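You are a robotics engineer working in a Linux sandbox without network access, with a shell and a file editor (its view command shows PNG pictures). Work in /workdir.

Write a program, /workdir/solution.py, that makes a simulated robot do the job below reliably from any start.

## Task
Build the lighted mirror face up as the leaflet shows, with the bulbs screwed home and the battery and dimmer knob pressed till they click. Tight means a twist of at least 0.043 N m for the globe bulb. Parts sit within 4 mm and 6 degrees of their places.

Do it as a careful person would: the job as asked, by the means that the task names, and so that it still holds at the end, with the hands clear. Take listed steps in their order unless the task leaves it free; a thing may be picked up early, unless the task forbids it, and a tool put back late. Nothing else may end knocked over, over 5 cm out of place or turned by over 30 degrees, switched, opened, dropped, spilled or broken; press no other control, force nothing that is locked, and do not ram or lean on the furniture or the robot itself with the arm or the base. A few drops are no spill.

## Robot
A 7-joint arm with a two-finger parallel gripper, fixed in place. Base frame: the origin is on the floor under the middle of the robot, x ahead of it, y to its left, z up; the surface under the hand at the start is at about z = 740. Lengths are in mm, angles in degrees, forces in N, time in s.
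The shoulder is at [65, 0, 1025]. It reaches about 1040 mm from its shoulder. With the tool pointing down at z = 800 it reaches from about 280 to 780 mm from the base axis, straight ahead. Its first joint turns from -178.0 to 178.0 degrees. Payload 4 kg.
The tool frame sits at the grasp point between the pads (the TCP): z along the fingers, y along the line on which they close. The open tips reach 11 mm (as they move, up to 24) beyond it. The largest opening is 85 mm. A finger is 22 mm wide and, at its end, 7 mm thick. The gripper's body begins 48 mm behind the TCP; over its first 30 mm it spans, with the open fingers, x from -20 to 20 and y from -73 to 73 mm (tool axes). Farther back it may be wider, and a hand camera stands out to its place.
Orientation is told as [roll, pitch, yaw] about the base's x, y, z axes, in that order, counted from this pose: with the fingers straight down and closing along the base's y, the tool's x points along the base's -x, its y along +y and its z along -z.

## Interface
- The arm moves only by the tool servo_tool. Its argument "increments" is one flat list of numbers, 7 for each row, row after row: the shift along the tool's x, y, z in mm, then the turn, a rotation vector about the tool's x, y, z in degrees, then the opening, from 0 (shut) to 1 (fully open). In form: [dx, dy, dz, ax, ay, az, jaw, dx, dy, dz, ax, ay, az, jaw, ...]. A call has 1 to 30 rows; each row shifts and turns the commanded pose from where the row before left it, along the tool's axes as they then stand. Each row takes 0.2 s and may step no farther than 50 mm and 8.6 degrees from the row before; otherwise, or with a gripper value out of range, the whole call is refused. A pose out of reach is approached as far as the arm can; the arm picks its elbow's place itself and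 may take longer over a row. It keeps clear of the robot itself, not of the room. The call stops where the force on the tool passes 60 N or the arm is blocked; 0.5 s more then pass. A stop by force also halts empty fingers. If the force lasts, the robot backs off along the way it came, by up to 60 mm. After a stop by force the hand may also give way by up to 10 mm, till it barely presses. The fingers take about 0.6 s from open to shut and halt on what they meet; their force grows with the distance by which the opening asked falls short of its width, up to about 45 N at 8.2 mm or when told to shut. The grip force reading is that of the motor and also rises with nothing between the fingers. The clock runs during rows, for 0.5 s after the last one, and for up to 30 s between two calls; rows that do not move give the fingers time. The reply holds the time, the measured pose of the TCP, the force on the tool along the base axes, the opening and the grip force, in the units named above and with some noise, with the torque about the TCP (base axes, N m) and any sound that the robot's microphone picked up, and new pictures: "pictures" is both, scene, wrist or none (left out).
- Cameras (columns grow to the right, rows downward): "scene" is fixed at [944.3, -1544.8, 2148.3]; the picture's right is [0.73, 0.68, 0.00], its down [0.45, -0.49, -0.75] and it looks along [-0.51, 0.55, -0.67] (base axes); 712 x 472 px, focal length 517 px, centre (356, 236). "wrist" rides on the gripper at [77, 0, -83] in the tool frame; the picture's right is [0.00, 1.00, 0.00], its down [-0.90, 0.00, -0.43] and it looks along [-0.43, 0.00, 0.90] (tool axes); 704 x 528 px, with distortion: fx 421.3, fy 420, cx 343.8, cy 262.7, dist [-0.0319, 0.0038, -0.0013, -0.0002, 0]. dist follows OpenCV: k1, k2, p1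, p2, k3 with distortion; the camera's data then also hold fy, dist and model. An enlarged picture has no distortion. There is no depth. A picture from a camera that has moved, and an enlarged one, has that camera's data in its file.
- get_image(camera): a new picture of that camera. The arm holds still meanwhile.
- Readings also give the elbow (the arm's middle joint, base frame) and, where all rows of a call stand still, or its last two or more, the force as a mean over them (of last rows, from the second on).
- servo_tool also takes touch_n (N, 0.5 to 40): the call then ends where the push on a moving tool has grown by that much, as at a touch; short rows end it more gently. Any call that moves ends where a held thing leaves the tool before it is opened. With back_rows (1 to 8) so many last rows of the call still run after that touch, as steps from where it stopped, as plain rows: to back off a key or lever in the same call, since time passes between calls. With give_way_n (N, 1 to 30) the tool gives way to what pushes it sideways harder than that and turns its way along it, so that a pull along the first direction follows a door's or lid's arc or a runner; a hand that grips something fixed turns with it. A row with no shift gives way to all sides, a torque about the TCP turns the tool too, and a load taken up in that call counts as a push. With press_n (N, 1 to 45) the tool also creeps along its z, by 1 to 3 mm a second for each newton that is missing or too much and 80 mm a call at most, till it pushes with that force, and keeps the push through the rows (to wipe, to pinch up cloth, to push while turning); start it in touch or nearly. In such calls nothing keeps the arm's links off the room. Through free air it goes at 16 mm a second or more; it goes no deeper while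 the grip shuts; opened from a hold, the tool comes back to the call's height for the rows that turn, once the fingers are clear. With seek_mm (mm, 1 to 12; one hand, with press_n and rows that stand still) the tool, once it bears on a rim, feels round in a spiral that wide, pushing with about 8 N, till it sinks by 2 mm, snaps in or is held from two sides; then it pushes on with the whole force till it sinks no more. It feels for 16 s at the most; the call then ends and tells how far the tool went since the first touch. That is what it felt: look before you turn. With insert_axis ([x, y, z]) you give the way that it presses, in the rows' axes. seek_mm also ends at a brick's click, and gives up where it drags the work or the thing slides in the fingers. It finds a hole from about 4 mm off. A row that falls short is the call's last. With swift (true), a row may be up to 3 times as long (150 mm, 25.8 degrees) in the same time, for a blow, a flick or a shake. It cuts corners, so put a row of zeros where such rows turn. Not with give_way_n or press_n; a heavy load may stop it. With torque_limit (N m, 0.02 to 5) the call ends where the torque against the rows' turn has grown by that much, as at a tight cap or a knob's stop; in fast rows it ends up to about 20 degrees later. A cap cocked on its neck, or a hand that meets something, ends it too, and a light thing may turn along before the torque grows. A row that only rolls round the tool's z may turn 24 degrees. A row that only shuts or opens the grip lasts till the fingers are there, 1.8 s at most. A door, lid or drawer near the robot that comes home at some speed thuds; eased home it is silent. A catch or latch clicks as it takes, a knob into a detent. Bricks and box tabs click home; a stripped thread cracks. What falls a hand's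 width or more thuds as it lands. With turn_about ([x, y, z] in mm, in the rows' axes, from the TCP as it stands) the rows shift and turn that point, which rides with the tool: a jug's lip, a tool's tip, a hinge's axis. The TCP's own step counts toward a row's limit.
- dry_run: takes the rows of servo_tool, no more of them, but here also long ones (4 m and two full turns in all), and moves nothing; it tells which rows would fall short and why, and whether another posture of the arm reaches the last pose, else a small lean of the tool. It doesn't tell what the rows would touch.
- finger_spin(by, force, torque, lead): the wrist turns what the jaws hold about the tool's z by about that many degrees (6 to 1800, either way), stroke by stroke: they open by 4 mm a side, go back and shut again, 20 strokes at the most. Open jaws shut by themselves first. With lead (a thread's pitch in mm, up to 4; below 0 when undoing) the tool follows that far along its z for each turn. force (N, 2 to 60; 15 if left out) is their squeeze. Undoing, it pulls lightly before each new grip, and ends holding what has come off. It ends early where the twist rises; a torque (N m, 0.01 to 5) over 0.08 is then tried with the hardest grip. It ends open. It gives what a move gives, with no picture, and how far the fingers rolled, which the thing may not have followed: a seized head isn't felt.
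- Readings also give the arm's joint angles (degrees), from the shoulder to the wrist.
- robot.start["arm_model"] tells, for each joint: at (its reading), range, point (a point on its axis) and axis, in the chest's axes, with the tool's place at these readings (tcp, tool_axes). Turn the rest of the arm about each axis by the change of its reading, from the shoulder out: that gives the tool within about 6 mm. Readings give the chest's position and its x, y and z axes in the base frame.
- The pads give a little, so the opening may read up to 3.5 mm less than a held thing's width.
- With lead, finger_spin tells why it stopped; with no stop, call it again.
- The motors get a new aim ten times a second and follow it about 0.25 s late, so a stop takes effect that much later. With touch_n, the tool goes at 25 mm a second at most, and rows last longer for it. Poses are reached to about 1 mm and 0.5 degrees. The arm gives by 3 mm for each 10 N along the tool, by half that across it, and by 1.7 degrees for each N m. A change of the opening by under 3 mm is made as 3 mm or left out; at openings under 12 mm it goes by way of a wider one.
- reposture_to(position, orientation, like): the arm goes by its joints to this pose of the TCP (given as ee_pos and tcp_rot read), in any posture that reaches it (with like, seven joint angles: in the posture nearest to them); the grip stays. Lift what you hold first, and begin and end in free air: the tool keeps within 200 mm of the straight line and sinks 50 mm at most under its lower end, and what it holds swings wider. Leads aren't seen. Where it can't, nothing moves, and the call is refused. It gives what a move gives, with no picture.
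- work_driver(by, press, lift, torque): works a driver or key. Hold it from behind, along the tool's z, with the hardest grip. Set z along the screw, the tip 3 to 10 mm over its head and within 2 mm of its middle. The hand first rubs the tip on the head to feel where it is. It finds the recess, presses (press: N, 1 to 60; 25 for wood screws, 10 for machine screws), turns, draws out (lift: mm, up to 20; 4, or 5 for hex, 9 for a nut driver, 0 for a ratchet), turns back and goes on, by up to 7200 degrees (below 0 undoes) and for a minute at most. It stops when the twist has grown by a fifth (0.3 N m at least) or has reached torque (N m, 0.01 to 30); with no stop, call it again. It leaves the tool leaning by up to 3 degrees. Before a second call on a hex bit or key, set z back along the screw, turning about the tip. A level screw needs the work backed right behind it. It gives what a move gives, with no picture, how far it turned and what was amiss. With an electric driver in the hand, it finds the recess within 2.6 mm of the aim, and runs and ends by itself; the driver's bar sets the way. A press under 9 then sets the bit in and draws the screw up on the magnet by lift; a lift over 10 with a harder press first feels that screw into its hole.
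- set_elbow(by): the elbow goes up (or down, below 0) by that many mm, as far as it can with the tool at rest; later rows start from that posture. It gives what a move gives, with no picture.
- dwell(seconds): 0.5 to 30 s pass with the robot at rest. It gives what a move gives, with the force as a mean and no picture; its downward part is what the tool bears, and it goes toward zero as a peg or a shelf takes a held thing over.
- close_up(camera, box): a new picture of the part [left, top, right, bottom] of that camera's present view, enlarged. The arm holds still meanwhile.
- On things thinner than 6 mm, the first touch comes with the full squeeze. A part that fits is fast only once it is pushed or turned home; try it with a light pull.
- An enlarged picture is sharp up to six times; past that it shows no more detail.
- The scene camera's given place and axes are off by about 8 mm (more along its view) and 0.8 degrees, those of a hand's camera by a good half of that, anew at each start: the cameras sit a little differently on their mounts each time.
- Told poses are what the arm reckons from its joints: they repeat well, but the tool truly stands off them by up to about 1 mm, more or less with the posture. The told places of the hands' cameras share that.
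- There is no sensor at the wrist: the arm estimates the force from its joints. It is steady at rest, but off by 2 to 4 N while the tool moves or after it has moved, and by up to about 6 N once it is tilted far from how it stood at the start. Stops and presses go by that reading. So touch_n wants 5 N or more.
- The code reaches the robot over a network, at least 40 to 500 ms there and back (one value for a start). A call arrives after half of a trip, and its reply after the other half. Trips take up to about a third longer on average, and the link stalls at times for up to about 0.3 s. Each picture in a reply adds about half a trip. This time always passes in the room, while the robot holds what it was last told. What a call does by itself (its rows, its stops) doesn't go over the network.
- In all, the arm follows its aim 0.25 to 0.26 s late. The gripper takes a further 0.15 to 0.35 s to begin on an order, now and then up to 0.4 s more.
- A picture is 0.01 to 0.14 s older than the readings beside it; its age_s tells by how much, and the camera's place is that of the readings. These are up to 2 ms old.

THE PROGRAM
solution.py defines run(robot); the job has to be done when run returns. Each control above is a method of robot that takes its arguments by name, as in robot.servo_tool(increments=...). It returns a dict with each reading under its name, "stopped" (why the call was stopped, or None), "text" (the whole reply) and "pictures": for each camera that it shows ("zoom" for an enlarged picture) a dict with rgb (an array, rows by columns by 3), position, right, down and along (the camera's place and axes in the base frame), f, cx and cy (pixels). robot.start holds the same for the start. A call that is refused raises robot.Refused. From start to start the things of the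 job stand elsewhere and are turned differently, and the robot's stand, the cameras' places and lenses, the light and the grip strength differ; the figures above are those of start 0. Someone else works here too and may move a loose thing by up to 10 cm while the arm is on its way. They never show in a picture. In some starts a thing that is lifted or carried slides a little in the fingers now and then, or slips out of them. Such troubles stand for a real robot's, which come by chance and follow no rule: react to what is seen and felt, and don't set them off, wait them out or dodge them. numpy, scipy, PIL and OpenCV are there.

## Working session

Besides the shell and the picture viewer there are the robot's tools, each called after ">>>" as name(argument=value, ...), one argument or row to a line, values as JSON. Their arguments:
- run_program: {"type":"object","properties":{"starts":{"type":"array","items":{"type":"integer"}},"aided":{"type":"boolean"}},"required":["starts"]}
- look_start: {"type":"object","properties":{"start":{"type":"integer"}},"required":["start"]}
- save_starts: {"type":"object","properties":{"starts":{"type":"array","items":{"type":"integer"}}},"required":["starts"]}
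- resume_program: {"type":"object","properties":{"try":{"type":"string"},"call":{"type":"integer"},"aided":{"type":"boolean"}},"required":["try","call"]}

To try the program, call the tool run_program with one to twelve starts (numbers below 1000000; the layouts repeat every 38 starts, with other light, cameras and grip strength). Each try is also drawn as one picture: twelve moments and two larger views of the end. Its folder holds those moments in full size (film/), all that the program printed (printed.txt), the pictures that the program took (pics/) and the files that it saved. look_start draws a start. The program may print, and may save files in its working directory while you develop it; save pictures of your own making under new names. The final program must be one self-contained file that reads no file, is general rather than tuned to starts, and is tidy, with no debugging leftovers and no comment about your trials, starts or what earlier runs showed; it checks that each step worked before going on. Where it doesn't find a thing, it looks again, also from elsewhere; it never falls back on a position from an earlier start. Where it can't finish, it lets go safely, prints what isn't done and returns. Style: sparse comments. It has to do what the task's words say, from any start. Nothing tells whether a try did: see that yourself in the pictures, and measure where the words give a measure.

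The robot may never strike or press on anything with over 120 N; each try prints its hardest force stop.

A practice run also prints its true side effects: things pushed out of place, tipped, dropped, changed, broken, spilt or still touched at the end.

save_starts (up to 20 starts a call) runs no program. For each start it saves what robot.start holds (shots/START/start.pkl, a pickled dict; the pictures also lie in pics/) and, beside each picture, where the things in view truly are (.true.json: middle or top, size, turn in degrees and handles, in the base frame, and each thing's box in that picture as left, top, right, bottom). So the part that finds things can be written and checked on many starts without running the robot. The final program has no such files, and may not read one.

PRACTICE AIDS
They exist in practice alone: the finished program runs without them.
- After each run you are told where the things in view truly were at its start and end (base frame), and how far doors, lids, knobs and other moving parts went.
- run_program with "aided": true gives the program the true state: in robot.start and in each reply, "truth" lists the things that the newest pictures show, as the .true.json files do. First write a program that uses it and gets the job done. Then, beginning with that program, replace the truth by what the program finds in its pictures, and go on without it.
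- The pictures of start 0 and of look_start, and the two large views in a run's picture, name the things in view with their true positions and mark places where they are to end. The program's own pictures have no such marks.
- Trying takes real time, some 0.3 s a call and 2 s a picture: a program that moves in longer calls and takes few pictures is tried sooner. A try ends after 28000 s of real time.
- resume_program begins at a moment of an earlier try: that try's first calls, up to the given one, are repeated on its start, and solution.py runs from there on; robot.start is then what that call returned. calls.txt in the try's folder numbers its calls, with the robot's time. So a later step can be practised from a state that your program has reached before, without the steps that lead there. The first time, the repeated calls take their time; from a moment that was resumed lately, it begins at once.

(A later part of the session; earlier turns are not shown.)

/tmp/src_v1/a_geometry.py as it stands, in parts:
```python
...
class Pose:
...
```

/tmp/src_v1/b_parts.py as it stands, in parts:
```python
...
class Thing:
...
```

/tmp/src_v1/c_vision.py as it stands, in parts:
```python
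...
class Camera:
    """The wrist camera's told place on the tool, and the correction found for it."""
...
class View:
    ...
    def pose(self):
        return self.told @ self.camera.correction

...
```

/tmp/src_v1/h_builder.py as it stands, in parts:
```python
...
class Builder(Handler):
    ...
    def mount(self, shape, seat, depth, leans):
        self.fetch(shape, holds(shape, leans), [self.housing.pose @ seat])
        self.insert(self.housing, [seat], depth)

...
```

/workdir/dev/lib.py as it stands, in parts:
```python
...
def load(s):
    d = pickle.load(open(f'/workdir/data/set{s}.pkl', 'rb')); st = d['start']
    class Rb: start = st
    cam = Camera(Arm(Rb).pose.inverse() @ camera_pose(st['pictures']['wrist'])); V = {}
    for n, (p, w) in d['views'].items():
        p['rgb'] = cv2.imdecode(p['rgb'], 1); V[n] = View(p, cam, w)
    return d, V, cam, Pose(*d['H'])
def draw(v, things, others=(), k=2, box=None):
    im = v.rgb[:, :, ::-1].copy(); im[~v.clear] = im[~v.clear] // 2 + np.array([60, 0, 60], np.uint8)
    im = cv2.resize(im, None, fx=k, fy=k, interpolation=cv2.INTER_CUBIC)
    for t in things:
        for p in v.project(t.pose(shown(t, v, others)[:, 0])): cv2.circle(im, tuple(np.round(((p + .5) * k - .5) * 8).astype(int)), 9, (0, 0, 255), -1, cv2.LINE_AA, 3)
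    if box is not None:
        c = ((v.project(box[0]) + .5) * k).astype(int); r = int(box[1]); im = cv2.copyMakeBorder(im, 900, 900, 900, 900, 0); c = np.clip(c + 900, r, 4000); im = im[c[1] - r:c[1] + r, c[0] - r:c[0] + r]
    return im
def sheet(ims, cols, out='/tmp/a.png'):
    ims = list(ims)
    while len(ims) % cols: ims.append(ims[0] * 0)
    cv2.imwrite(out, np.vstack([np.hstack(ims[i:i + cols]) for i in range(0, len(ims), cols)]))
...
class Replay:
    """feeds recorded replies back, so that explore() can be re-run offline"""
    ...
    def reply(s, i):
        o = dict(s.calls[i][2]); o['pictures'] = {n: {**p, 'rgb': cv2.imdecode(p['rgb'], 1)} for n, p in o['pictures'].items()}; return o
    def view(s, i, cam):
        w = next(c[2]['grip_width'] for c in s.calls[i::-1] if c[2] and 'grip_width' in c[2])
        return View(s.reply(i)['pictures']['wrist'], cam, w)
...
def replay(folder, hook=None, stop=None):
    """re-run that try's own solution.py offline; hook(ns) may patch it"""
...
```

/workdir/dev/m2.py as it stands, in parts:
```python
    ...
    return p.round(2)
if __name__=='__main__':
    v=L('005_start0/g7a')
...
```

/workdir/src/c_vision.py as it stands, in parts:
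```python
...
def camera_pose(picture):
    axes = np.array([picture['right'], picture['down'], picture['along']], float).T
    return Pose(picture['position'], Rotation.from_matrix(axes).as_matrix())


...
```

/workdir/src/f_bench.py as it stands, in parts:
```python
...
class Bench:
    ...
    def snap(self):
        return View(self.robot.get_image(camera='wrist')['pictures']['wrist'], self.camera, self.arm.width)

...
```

```bash
cd /workdir; grep -v "   level" runs/024_start1/log.txt | cut -c1-190 | awk 'NR>5' | grep -v "entry\|in hand\|gripped" | head -150
```

```text
[36] pane 0.8 [-294.9   -25.48   33.04] [-0.02  0.13  0.08]
[36] found battery@[   1 -189   14] t8/9 err[ 0.2 -0.4 -1.5] yaw0.3
[36] found bulb@[ 381 -117   25] t67/68 err[ 0.6  0.  -1.5] bulb@[183 193  18] t70/68 err[ 0.1  0.4 -2.6] bulb@[ 246 -205   18] t82/80 err[ 0.3 -1.2 -1.5] bulb@[325  70  42] t0/0 err[ 0.1 -0
[36] found ring@[309 -72  12] t0/0 err[ 0.4 -0.9 -2. ] ring@[379 -22  12] t0/0 err[ 0.3 -0.1 -1.8] ring@[ 321 -138   13] t0/0 err[ 0.   0.  -1.6] ring@[ 238 -130   13] t0/0 err[ 0.  -0.7 -1.
[36] found knob@[  85 -165   16] t0/0 err[ 0.3 -0.2  0.7]
[36] ===== the battery 35.7
[39] pick battery@[   1 -189   14] t9/9 err[ 0.2 -0.3 -1.2] yaw-0.0 0.95 moved [-0.04  0.1   0.37] lean 0.0 jaw 60 roll -21.71 ease 34.47
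[45] STOPPED stopped in row 5: the held thing left the tool; the commanded pose is now the measured one
[45] TROUBLE install stopped in row 5: the held thing left the tool; the commanded pose is now the measured one
[49] found battery@[  15 -137   12] t0/0 err[ 0.4  0.1 -3.6] yaw-0.2
[52] pick battery@[  15 -138   14] t0/0 err[-0.4 -0.3 -1.4] yaw-0.4 0.89 moved [-0.78 -0.43  2.16] lean 0.0 jaw 60 roll 8.57 ease 77.59
[59] track housing 0.83 [ 0.02  0.3  -0.  ] housing@[ 0  0 46] t0/0 err[-0.3  0.1  7.4]
[61] track housing 0.63 [-0.21  0.04  0.  ] housing@[ 0  0 46] t0/0 err[-0.5  0.1  7.4]
[64] lowered [ 0.77 -0.15  0.21] False [2.1, -2.7, 2.6]
[67] in seat battery@[ 0 11 49] t1/0 err[ 0.2  0.4 -0.8] yaw-0.2 0.92 0.92 [ 0.27  0.52 12.81]
[71] touched [-0.41  0.81 -0.94]
[72] STOPPED stopped in row 6: the force on the tool passed its limit at 60 N (the readings are from after the stop); the commanded pose is now the measured one
[72] HEARD ['heard: snap']
[72] pressed 25 [ -0.21   1.71 -10.84] [-1.7, -1.5, 2.4]
[75] in seat battery@[ 0 11 38] t1/0 err[ 0.3  0.9 -0. ] yaw-0.1 0.82 0.82 [-0.01  0.97  1.58]
[75] ===== the pane 103.5
[81] pane pane@[-295  -26   33] t0/0 err[ 0.  -0.4 -1. ] yaw-0.0 0.8 [-294.85  -25.74  -15.71]
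[82] pane plan -30 15
[86] pane edge 0.77 [ 0.44  0.38 -0.32]
[90] lifted 2.9 [108.1, 75.2, -31.9, 78.7, 103.7, 108.3, 124.0] [ 0.58 -0.4  -0.11] [0.6, -2.0, -2.6]
[93] probe 0.2 [0.18 0.08 0.01] [-0.06 -0.02 -0.61]
[104] pane pane@[-1  0 49] t0/0 err[ 0.4 -0.2 -1.3] yaw-0.3 0.58 [-0.55  0.4  -0.16]
[104] track housing 0.7 [ 0.25 -0.28 -0.  ] housing@[ 0  0 46] t0/0 err[ 0.8 -0.2  7.4]
[104] ===== ring 1 153.4
[107] pick ring@[ 238 -130   13] t1/0 err[-0.1 -0.2 -1.8] 0.78 moved [-0.1   0.53 -0.27] lean 0.0 jaw 50 roll -76.35 ease 76.89
[114] track housing 0.71 [-0.32 -0.17  0.  ] housing@[ 0  0 46] t0/0 err[ 0.5 -0.3  7.4]
[116] track housing 0.7 [0.   0.08 0.  ] housing@[ 0  0 46] t0/0 err[ 0.5 -0.3  7.4]
[119] lowered [ 0.32 -0.26  0.64] False [-1.8, 1.0, 2.5]
[122] in seat ring@[-105   68   57] t0/0 err[-0.5 -0.1 -0.8] 0.73 0.73 [ 0.2  -0.09  0.89]
[122] ===== ring 2 179.7
[125] pick ring@[ -90 -175   13] t0/0 err[-0.1 -0.4 -1.4] 0.79 moved [-0.47  0.12  0.36] lean 0.0 jaw 50 roll -93.72 ease 83.68
[132] track housing 0.79 [ 0.61  0.39 -0.  ] housing@[ 0  0 46] t0/0 err[1.1 0.1 7.4]
[134] track housing 0.78 [-0.17 -0.14  0.  ] housing@[ 0  0 46] t0/0 err[0.9 0.  7.4]
[137] lowered [0.71 0.31 0.75] False [-0.8, 0.5, 2.9]
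[140] in seat ring@[105  69  57] t0/0 err[-0.1 -0.1 -0.9] 0.69 0.69 [0.26 0.78 0.63]
[140] ===== ring 3 204.8
[143] pick ring@[ 321 -137   13] t1/0 err[ 0.1  0.5 -1.6] 0.79 moved [ 0.03  0.52 -0.  ] lean 0.0 jaw 50 roll -65.15 ease 84.54
[150] track housing 0.65 [-0.49 -0.85 -0.  ] housing@[ 0 -1 46] t0/0 err[-0.6 -0.8  7.4]
[152] track housing 0.65 [0.14 0.81 0.  ] housing@[ 0  0 46] t0/0 err[-0.4 -0.   7.4]
[155] lowered [0.05 0.26 0.98] False [-0.3, 1.5, 2.8]
[158] in seat ring@[-105    0   57] t0/0 err[-0.4  0.3 -0.9] 0.58 0.58 [0.13 0.54 0.74]
[158] ===== ring 4 229.1
[161] pick ring@[199 -67  13] t1/0 err[-0.4 -0.1 -1.7] 0.76 moved [-0.52  0.61 -0.18] lean 0.0 jaw 50 roll -82.93 ease 80.2
[168] track housing 0.62 [-0.6   0.01 -0.  ] housing@[-1  0 46] t0/0 err[-1.  -0.   7.4]
[170] track housing 0.59 [ 0.15 -0.07 -0.01] housing@[-1  0 46] t0/0 err[-0.9 -0.1  7.4]
[173] lowered [ 0.15 -0.34  0.2 ] False [-0.8, 1.1, 3.6]
[176] in seat ring@[105  -1  56] t0/0 err[-0.5 -0.1 -1.2] 0.61 0.61 [ 0.63 -0.38  0.33]
[176] ===== ring 5 249.4
[179] pick ring@[309 -72  13] t1/0 err[-0.2 -0.9 -1.6] 0.79 moved [-0.55  0.08  0.39] lean 0.0 jaw 50 roll -69.75 ease 77.54
[186] track housing 0.76 [-0.02  0.1  -0.  ] housing@[-1  0 46] t0/0 err[-0.9 -0.   7.4]
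[188] track housing 0.72 [ 0.43 -0.41 -0.  ] housing@[ 0  0 46] t0/0 err[-0.5 -0.4  7.4]
[191] lowered [0.08 0.71 0.39] False [-0.2, 1.4, 3.5]
[194] in seat ring@[-105  -68   56] t0/0 err[-0.5 -0.8 -1.2] 0.61 0.61 [0.01 0.46 0.47]
[194] ===== ring 6 270.6
[197] pick ring@[379 -22  13] t1/0 err[-0.4  0.3 -1.6] 0.82 moved [-0.65  0.34  0.23] lean 0.0 jaw 50 roll -64.75 ease 67.73
[204] track housing 0.75 [ 0.49  0.57 -0.  ] housing@[ 0  0 46] t0/0 err[0.  0.2 7.4]
[206] track housing 0.78 [-0.07 -0.17 -0.  ] housing@[ 0  0 46] t0/0 err[-0.1 -0.   7.4]
[209] lowered [0.18 0.07 2.56] False [-1.8, -0.2, 7.3]
[212] in seat ring@[105 -66  57] t0/0 err[ 0.2 -0.3 -0.9] 0.67 0.67 [0.09 1.49 0.54]
[212] ===== bulb 1 295.8
[215] pick bulb@[ 245 -205   19] t81/80 err[ 0.1 -0.5 -1. ] 0.84 moved [-0.23  0.7   0.64] lean 28.0 jaw 45.6 roll 107.42 ease 28.35
[222] track housing 0.29 [-4.19 -2.16  0.  ] housing@[-1 -4 46] t0/0 err[-6.3 -3.2  7.4]
[224] track housing 0.35 [1.24 1.84 0.  ] housing@[ 0  2 46] t0/0 err[-0.8  0.8  7.4]
[230] track housing 0.41 [0.9  0.18 0.  ] housing@[ 1  1 46] t0/0 err[-1.2 -0.8  7.4]
[233] track housing 0.29 [-5.16 -2.16  0.  ] housing@[-2 -4 46] t0/0 err[-6.3 -3.   7.4]
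[235] track housing 0.26 [-5.21 -2.11  0.  ] housing@[-2 -4 46] t0/0 err[-6.4 -2.9  7.4]
[241] track housing 0.42 [ 0.12 -0.04  0.  ] housing@[ 1  1 46] t0/0 err[-1.  -0.9  7.4]
[244] track housing 0.28 [-3.08 -3.44  0.  ] housing@[ 1 -4 46] t0/0 err[-4.1 -4.3  7.4]
[246] track housing 0.24 [-3.27 -3.46 -0.  ] housing@[ 1 -4 46] t0/0 err[-4.3 -4.3  7.4]
[252] track housing 0.42 [ 0.29 -0.2   0.  ] housing@[ 1  1 46] t0/0 err[-0.8 -1.1  7.4]
[252] TROUBLE install the bulb did not go in
[256] track tray 0.85 [ 0.21 -0.54 -0.  ] tray@[256  35  22] t0
[258] track tray 0.96 [0.12 0.14 0.  ] tray@[256  35  22] t0
[261] lowered [-0.53  0.48 -0.06] False [-1.4, 0.6, 4.6]
[268] inspected bulb@[325   0  43] t0/0 err[-0.  -1.  -1.2]
[271] pick bulb@[ 381 -117   26] t67/67 err[ 1.   0.3 -0.7] 0.82 moved [0.39 0.31 0.76] lean 28.0 jaw 52.6 roll 23.38 ease 22.11
[278] track housing 0.37 [ 0.36  0.42 -0.  ] housing@[ 1  2 46] t0/0 err[-0.4 -0.7  7.4]
[280] track housing 0.38 [ 0.36  0.37 -0.  ] housing@[ 1  2 46] t0/0 err[-0.4 -0.7  7.4]
[286] track housing 0.41 [-0.92  0.13  0.  ] housing@[ 0  1 46] t0/0 err[-1.7 -1.   7.4]
[289] track housing 0.37 [ 0.88  0.2  -0.  ] housing@[ 1  1 46] t0/0 err[-0.8 -0.8  7.4]
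[291] track housing 0.38 [ 0.85  0.19 -0.  ] housing@[ 1  1 46] t0/0 err[-0.8 -0.8  7.4]
[297] track housing 0.43 [ 0.8 -0.2  0. ] housing@[ 1  1 46] t0/0 err[-0.9 -1.2  7.4]
[300] track housing 0.38 [0.37 0.34 0.  ] housing@[ 1  2 46] t0/0 err[-0.5 -0.8  7.4]
[302] track housing 0.39 [0.36 0.31 0.  ] housing@[ 1  1 46] t0/0 err[-0.5 -0.8  7.4]
[308] track housing 0.41 [-0.18 -0.05  0.  ] housing@[ 1  1 46] t0/0 err[-1.1 -1.2  7.4]
[308] TROUBLE install the bulb did not go in
[312] track tray 0.98 [-0.79  0.33 -0.  ] tray@[255  35  22] t0
[314] track tray 0.91 [0.27 0.2  0.  ] tray@[255  35  22] t0
[317] lowered [-0.21  0.3   1.21] False [0.1, -0.4, 3.5]
[324] inspected bulb@[184  70  44] t0/0 err[ 0.  -0.4 -0.6]
[327] pick bulb@[255   1  44] t0/0 err[ 0.3 -0.4 -0.2] 0.88 moved [0.44 0.42 1.29] lean 0.0 jaw 52.6 roll -32.85 ease 67.86
[334] track housing 0.3 [-0.65  3.79  0.  ] housing@[-2  3 46] t0/0 err[-1.7  2.6  7.4]
[336] track housing 0.32 [0.92 1.56 0.  ] housing@[ 0  3 46] t0/0 err[-0.1  0.3  7.4]
[342] track housing 0.42 [ 0.29 -0.4   0.  ] housing@[ 1  1 46] t0/0 err[-0.8 -1.6  7.4]
[345] track housing 0.35 [1.1  2.22 0.  ] housing@[ 1  3 46] t0/0 err[0.3 0.6 7.4]
[347] track housing 0.3 [1.4  2.03 0.  ] housing@[ 1  3 46] t0/0 err[0.6 0.4 7.4]
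[353] track housing 0.44 [0.29 0.18 0.  ] housing@[ 1  1 46] t0/0 err[-0.5 -1.4  7.4]
[356] track housing 0.36 [0.2  1.78 0.  ] housing@[ 0  3 46] t0/0 err[-0.3  0.3  7.4]
[358] track housing 0.34 [0.55 2.27 0.  ] housing@[ 0  3 46] t0/0 err[0.1 0.8 7.4]
[364] track housing 0.42 [-0.78  0.1   0.  ] housing@[ 1  1 46] t0/0 err[-1.3 -1.3  7.4]
[364] TROUBLE install the bulb did not go in
[368] track tray 0.97 [ 0.02 -0.19  0.  ] tray@[255  35  22] t0
[370] track tray 0.94 [ 0.22 -0.08  0.  ] tray@[255  35  22] t0
[373] lowered [ 0.34  0.62 11.25] True [-0.8, 0.8, 0.7]
[374] STOPPED stopped in row 10: it sank and bears again, or is held from two sides; the commanded pose is now the measured one
[374] SOUGHT [ 0.64  0.92 -0.65] stopped in row 10: it sank and bears again, or is held from two sides; the commanded pose is now the measured one
[381] inspected bulb@[186   1  43] t0/0 err[ 0.5 -0.9 -1.1]
[384] pick bulb@[186   1  44] t0/0 err[ 1.  -0.9 -0.2] 0.96 moved [ 0.49 -0.03  0.94] lean 0.0 jaw 52.6 roll -40.27 ease 69.19
[391] track housing 0.42 [1.32 1.76 0.  ] housing@[ 1  3 46] t0/0 err[0.1 0.4 7.4]
[393] track housing 0.35 [0.7  1.29 0.  ] housing@[ 0  4 46] t0/0 err[0.8 1.7 7.4]
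[399] track housing 0.44 [-0.86 -1.07  0.  ] housing@[ 1  1 46] t0/0 err[-0.8 -0.7  7.4]
[402] track housing 0.4 [1.41 1.13 0.  ] housing@[ 1  3 46] t0/0 err[0.6 0.5 7.4]
[404] track housing 0.38 [ 0.92  1.05 -0.  ] housing@[ 1  3 46] t0/0 err[0.1 0.4 7.4]
[410] track housing 0.47 [0.37 0.36 0.  ] housing@[ 1  2 46] t0/0 err[-0.4 -0.3  7.4]
[413] track housing 0.54 [-0.17  0.58 -0.  ] housing@[ 0  2 46] t0/0 err[-0.6  0.3  7.4]
[415] track housing 0.49 [0.54 0.21 0.  ] housing@[ 0  3 46] t0/0 err[-0.1  0.5  7.4]
[418] lowered [ 2.07  0.58 16.28] True [-0.6, 0.0, -2.0]
[419] STOPPED stopped in row 10: it sank and bears again, or is held from two sides; the commanded pose is now the measured one
[419] SOUGHT [-4.43 -6.32 -3.02] stopped in row 10: it sank and bears again, or is held from two sides; the commanded pose is now the measured one
[422] in seat bulb@[-103   72   88] t0 0.0 0.15 [ 0.51 -0.16 -0.88]
[427] track housing 0.51 [ 0.2  -0.88  0.  ] housing@[ 1  2 46] t0/0 err[ 0.1 -0.4  7.4]
[427] in seat bulb@[-103   73   89] t0 0.0 0.11 [-1.17 -0.05 -0.62]
[427] TROUBLE install the bulb is not in its place
[433] track housing 0.44 [-1.7   0.44  0.  ] housing@[ 0  1 46] t0/0 err[-1.6  0.1  7.4]
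[433] in seat bulb@[-102   78   88] t0 0.0 0.28 [ 0.03  2.49 -3.5 ]
[436] pick bulb@[325   1  44] t0/0 err[ 0.6 -0.6 -0.4] 0.87 moved [0.62 0.37 0.82] lean 0.0 jaw 52.6 roll -25.78 ease 65.46
[443] track housing 0.46 [-4.91  1.19  0.  ] housing@[-5 -1 46] t0/0 err[-6.5  1.2  7.4]
[445] track housing 0.2 [-3.45  4.23  0.  ] housing@[-10  -1  46] t0/0 err[-9.9  5.5  7.4]
[451] track housing 0.11 [-2.54  4.73  0.  ] housing@[-10   0  46] t0/0 err[-9.   6.   7.4]
[457] track housing 0.13 [-4.49  5.15 -0.  ] housing@[-11  -1  46] t0/0 err[-11.    6.4   7.4]
[457] TROUBLE install the housing was not found again
[461] track tray 0.97 [-0.07  0.72  0.  ] tray@[255  35  22] t0
[463] track tray 0.71 [ 0.22 -0.14  0.  ] tray@[255  36  22] t0
[466] lowered [-0.05  0.41 -0.73] False [0.0, 1.0, 2.5]
[473] inspected bulb@[185   0  43] t0/0 err[ 0.3 -0.6 -1.1]
[473] found bulb@[59 10 69] t64/67 err[ 0.5 -0.4 -0.6]
[476] pick bulb@[184   1  44] t0/0 err[ 0.1  0.2 -0.4] 0.9 moved [-0.22  0.85  0.7 ] lean 0.0 jaw 52.6 roll 79.63 ease 69.28
[483] track housing 0.2 [-4.94  0.97  0.  ] housing@[-9 -4 46] t0/0 err[-11.4   2.2   7.4]
[485] track housing 0.16 [-5.3   4.11  0.  ] housing@[-11  -2  46] t0/0 err[-11.8   5.4   7.4]
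[491] track housing 0.13 [-3.75  5.45  0.  ] housing@[-11   0  46] t0/0 err[-10.2   6.7   7.4]
[497] track housing 0.14 [-4.49  5.51 -0.  ] housing@[-12  -1  46] t0/0 err[-11.    6.8   7.4]
[497] TROUBLE install the housing was not found again
[501] track tray 0.97 [-0.44 -0.29 -0.  ] tray@[255  35  22] t0
[503] track tray 0.77 [-0.12  0.02  0.  ] tray@[255  35  22] t0
[506] lowered [0.04 0.13 0.29] False [-1.8, 1.7, 2.9]
```

View /workdir/runs/024_start1/film.png

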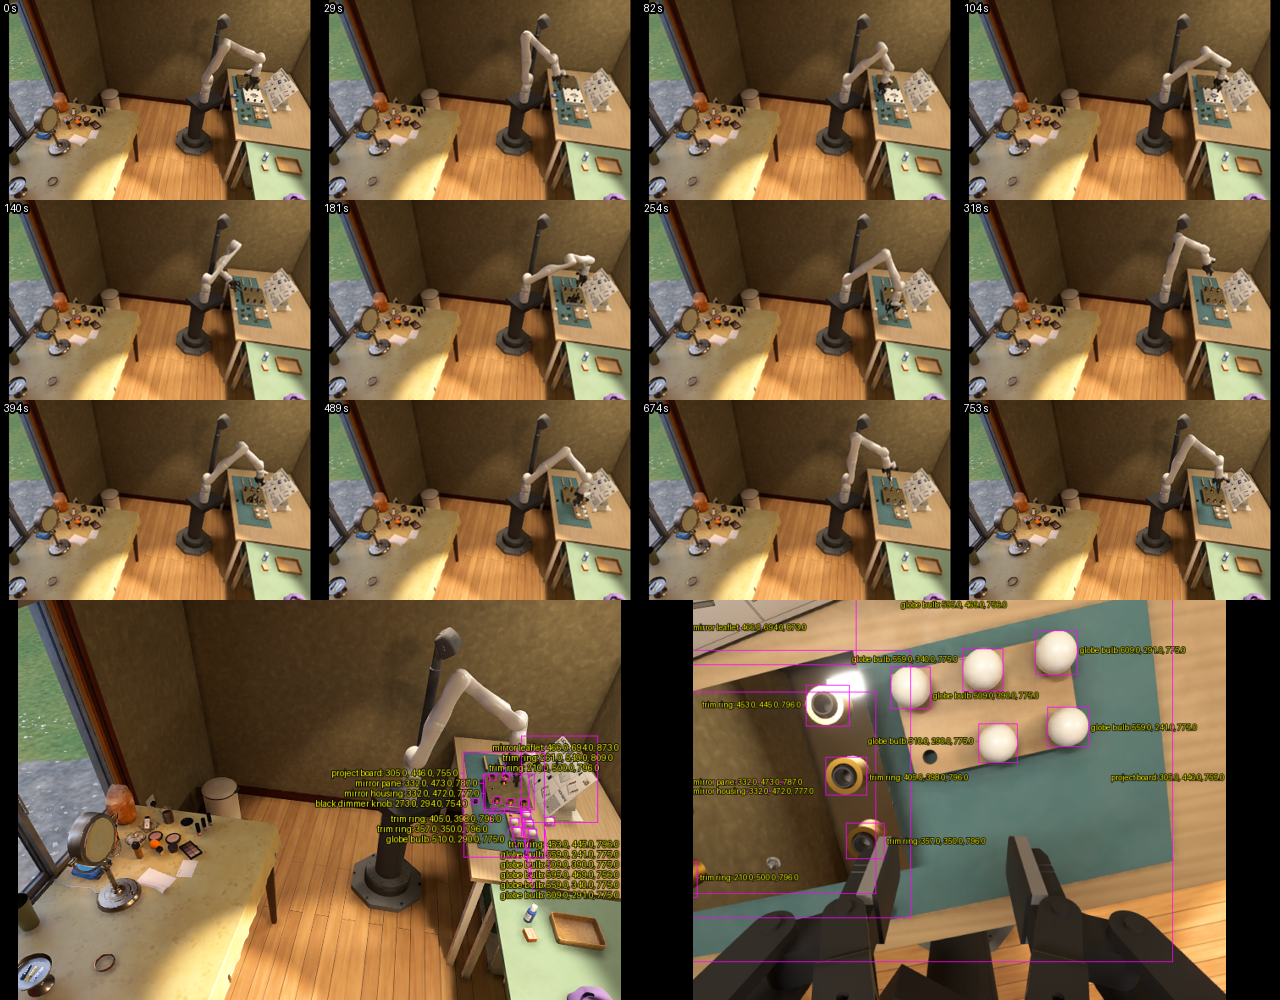

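```bash
cd /workdir; cat > dev/grab.py <<'EOF'
"""grab.py run method : replays a run and stores the state at each call of that Builder method in /tmp/grab_RUN.pkl"""
exec(open('/workdir/dev/lib.py').read())
def grab(run, method, keep=lambda *a: True):
    REC=[]
    def hook(ns):
        old=getattr(ns['Builder'],method)
        def f(s,*a,**k):
            r=ns['replay']; T=r.calls[r.i-1][2].get('truth') or []
            vs=[v for x in a if isinstance(x,list) for v in x if isinstance(v,ns['View'])]
            ts=[x for x in a if isinstance(x,ns['Thing'])]
            idx=[next(i for i in range(r.i-1,-1,-1) if r.calls[i][0]=='get_image' and np.allclose(r.calls[i][2]['pictures']['wrist']['position'],v.told.p)) for v in vs]
            pk=lambda t:(t.shape.name,t.pose.p.copy(),t.pose.R.copy())
            c=s.camera
            REC.append(dict(i=r.i,things=[pk(t) for t in s.things],built=[s.things.index(t) for t in s.built],args=[pk(t) for t in ts],views=idx,T=T,cam=(c.mount.p,c.mount.R,c.correction.p,c.correction.R),held=s.held and pk(s.held)))
            return old(s,*a,**k)
        setattr(ns['Builder'],method,f)
    replay(run,hook); pickle.dump(REC,open(f'/workdir/data/grab_{run}_{method}.pkl','wb')); return REC
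def unpack(r,rec):
    c=rec['cam']; cam=Camera(Pose(c[0],c[1])); cam.correction=Pose(c[2],c[3]); cam.doubt=.6
    mk=lambda t:Thing(globals()[t[0].upper()],Pose(t[1],t[2]))
    return [mk(t) for t in rec['things']],[mk(t) for t in rec['args']],[r.view(i,cam) for i in rec['views']]
if __name__=='__main__' and len(sys.argv)>2: print(len(grab(sys.argv[1],sys.argv[2])))
EOF
(python dev/grab.py 024_start1 track & python dev/grab.py 024_start24 track; wait) 2>&1 | tail -5
cat > /tmp/t11.py <<'EOF'
__name__='x'; exec(open('/workdir/dev/grab.py').read())
r=Replay('024_start1'); R=pickle.load(open('/workdir/data/grab_024_start1_track.pkl','rb')); ims=[]
for rec in R:
    if rec['i'] in (222,224,280,336):
        th,args,vs=unpack(r,rec); h=th[0]
        for v in vs[-1:]:
            ims.append(draw(v,[],k=4,box=(h.pose((-105,55,22)),240))); ims.append(draw(v,[h],th+args[1:],k=4,box=(h.pose((-105,55,22)),240)))
sheet(ims,4)
EOF
python /tmp/t11.py
```

```text
Not done: bulb 6 and all that follows it in the leaflet (no way to take a bulb).
32
Not done: bulb 1 and all that follows it in the leaflet (the housing was not found again).
82
```

View /tmp/a.png

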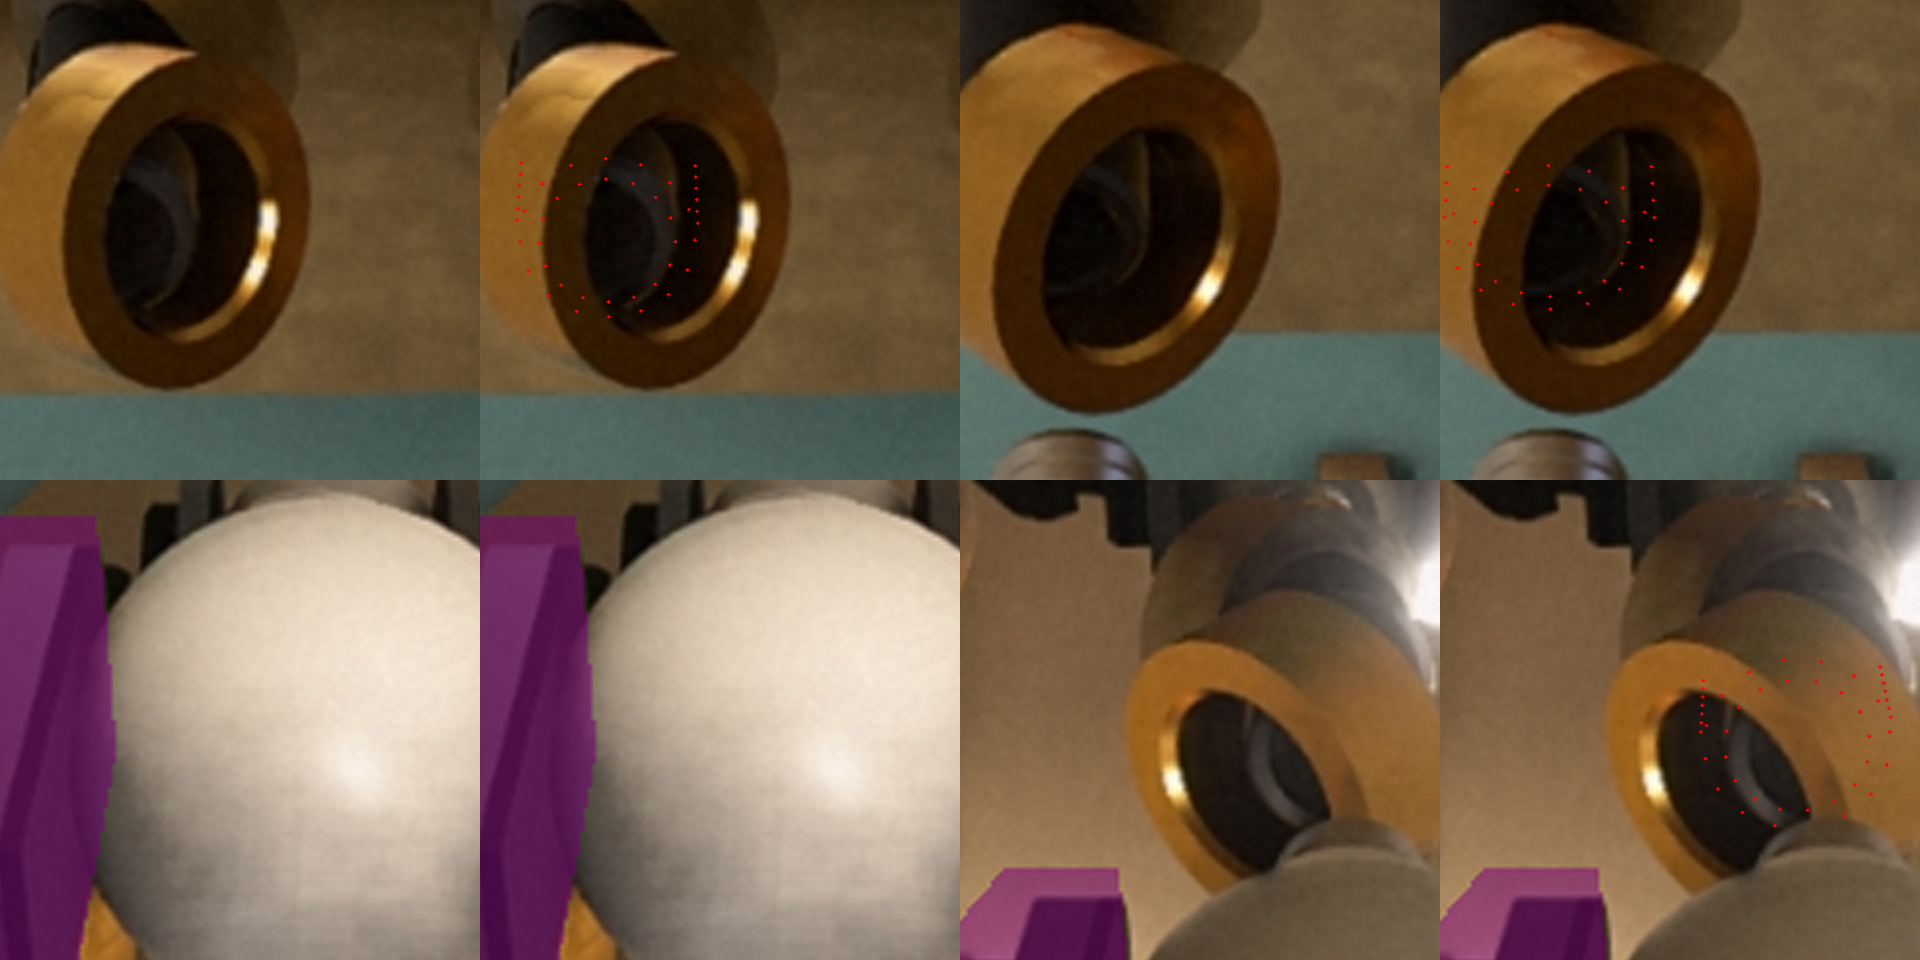

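```bash
cd /workdir; cat > dev/hist.py <<'EOF'
"""hist.py run [from to]: every change of the true poses seen at get_image calls"""
import pickle,sys,numpy as np
st,C=pickle.load(open(f'/workdir/runs/{sys.argv[1]}/calls.pkl','rb')); a,b=map(int,sys.argv[2:4]) if len(sys.argv)>3 else (0,10**6)
seen=set()
for i,c in enumerate(C):
    if c[0]=='get_image' and c[2] and 'truth' in c[2]:
        new=[]
        for t in c[2]['truth']:
            if not any(k[0]==t['name'] and np.abs(np.subtract(k[1],t['centre'])).max()<1.5 for k in seen):
                seen.add((t['name'],tuple(t['centre'])))
                if t['centre'][2]<830 or 'bulb' in t['name'] and t['centre'][2]<835: new.append(f"{t['name'].split()[-1]}{[int(x) for x in t['centre']]} t{t['tilt']} y{t['yaw']:.0f}")
        if new and a<=i<=b: print(i+1,c[3][-3:-1],*new)
EOF
python dev/hist.py 024_start1 100 340; sed -n 205,226p runs/024_start1/calls.txt | cut -c1-200
```

```text
101 ['overviews', 'look'] pane[329, 472, 787] t0 y-45
122 ['install', 'measure'] ring[304, 593, 796] t0 y52
140 ['install', 'measure'] ring[453, 445, 796] t0 y-136
158 ['install', 'measure'] ring[256, 545, 796] t0 y15
176 ['install', 'measure'] ring[404, 396, 796] t0 y-58
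194 ['install', 'measure'] ring[208, 498, 796] t0 y155
212 ['install', 'measure'] housing[332, 472, 777] t0 y-45 pane[332, 473, 787] t0 y-45 ring[405, 398, 796] t0 y-60 ring[304, 589, 808] t42 y28 ring[209, 498, 808] t18 y156 ring[357, 350, 796] t0 y31 ring[261, 549, 809] t31 y8 pack[339, 480, 776] t0 y-45
258 ['stand_in_tray', 'insert'] bulb[559, 242, 816] t0 y101
266 ['inspect', 'close_looks'] bulb[559, 242, 775] t0 y101
314 ['stand_in_tray', 'insert'] bulb[509, 389, 815] t1 y162
322 ['inspect', 'close_looks'] bulb[509, 390, 775] t0 y161
205 288.0 s servo_tool
206 288.1 s get_image
207 289.5 s servo_tool
208 290.5 s servo_tool
209 292.9 s servo_tool
210 294.6 s servo_tool
211 295.8 s servo_tool
212 295.9 s get_image
213 296.2 s dry_run
214 299.2 s servo_tool
215 299.3 s get_image
216 300.3 s servo_tool
217 302.1 s servo_tool
218 303.3 s servo_tool
219 304.7 s servo_tool
220 304.8 s dry_run
221 309.6 s servo_tool
222 309.7 s get_image
223 311.0 s servo_tool
224 311.1 s get_image
225 311.7 s dry_run
226 315.4 s servo_tool
```

```bash
cd /workdir; cat > dev/calls.py <<'EOF'
import pickle,sys,numpy as np
np.set_printoptions(suppress=True,precision=1,linewidth=200)
st,C=pickle.load(open(f'/workdir/runs/{sys.argv[1]}/calls.pkl','rb'))
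for i in range(int(sys.argv[2])-1,int(sys.argv[3])):
    n,k,o,who=C[i]
    if n=='dry_run' and len(sys.argv)<5: continue
    ks={a:b for a,b in k.items() if a not in('increments','camera')}
    if o is None: print(i+1,n,'refused'); continue
    if n in('get_image','dry_run'): print(i+1,n,who[-3:-1],o['text'][:200] if n=='dry_run' else ''); continue
    print(i+1,n,who[-4:-1],len(k.get('increments',[]))//7,ks,o['clock'],o['ee_pos'],o['tcp_rot'],'F',o['wrist_force'],'M',o['moment'],'w',o['grip_width'],(o['stopped'] or '')[:70],[l for l in o['text'].split('\n') if 'heard' in l], o['joint angles'] if len(sys.argv)>4 else '')
EOF
python dev/calls.py 024_start1 205 212 j; grep "^\[20[4-9]\]" runs/024_start1/log.txt | cut -c1-200; ls runs/024_start1/film; python - <<'EOF'
__name__='x'; exec(open('/workdir/dev/grab.py').read())
r=Replay('024_start1')
sheet([r.reply(i-1)['pictures']['wrist']['rgb'][:,:,::-1] for i in (204,206,212,222)],2)
EOF
```

```text
205 servo_tool ['carry', 'follow', 'move'] 2 {} 288.0 [354.1, 348.7, 856.8] [-0.1, -0.6, -44.8] F [-0.6, 1.2, 0.3] M [-0.09, -0.06, 0.09] w 34.1  [] [26.7, 38.1, -36.4, 99.3, 28.4, 52.2, 60.0]
206 get_image ['install', 'insert'] 
207 servo_tool ['carry', 'follow', 'move'] 2 {} 289.5 [355.8, 349.7, 842.5] [-0.1, -0.5, -45.3] F [-0.6, 1.3, 0.9] M [-0.19, -0.14, 0.08] w 34.1  [] [27.1, 39.5, -35.5, 99.8, 29.3, 50.3, 59.0]
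208 servo_tool ['carry', 'follow', 'move'] 2 {} 290.5 [355.6, 349.3, 833.4] [0.0, -1.0, -45.3] F [-0.8, 1.8, 1.7] M [-0.27, -0.03, 0.08] w 34.1  [] [28.0, 40.2, -34.5, 100.4, 30.3, 49.1, 57.9]
209 servo_tool ['install', 'insert', 'move'] 9 {'touch_n': 7} 292.9 [355.7, 349.3, 812.4] [0.1, -0.9, -45.3] F [-1.8, -0.2, 7.3] M [-0.16, -0.02, 0.27] w 34.1  [] [28.9, 42.2, -33.1, 101.5, 31.9, 46.1, 56.6]
210 servo_tool ['release', 'grip', 'stay'] 1 {} 294.6 [355.7, 349.2, 812.5] [0.0, -0.9, -45.3] F [-0.8, 1.0, 0.5] M [-0.11, -0.21, 0.1] w 43.9  [] [29.0, 42.2, -33.1, 101.5, 31.9, 46.2, 56.6]
211 servo_tool ['release', 'back_off', 'move'] 3 {} 295.8 [355.9, 349.8, 854.7] [0.1, -0.9, -45.3] F [-2.0, 0.8, 0.1] M [0.1, -0.37, 0.02] w 43.9  [] [27.2, 38.4, -35.9, 99.2, 28.7, 52.0, 59.3]
212 get_image ['install', 'measure'] 
[204] in hand ring@[162 -66 131] t1/1 err[ 0.5  0.2 -0.8] [0.59 0.85] change [-0.21  0.01 -4.24] [-0.05 -0.6  -0.  ]
[204] track housing 0.75 [ 0.49  0.57 -0.  ] housing@[ 0  0 46] t0/0 err[0.  0.2 7.4]
[206] in hand ring@[104 -69 103] t0/0 err[ 0.   0.5 -1.3] [0.9  0.82] change [ 0.11  0.01 -0.13] [-0.02 -0.14 -0.  ]
[206] track housing 0.78 [-0.07 -0.17 -0.  ] housing@[ 0  0 46] t0/0 err[-0.1 -0.   7.4]
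[208] entry [0.08 0.07 0.56]
[209] lowered [0.18 0.07 2.56] False [-1.8, -0.2, 7.3]
00_0s.png
01_29s.png
02_82s.png
03_104s.png
04_140s.png
05_181s.png
06_254s.png
07_318s.png
08_394s.png
09_489s.png
10_674s.png
11_753s.png
```

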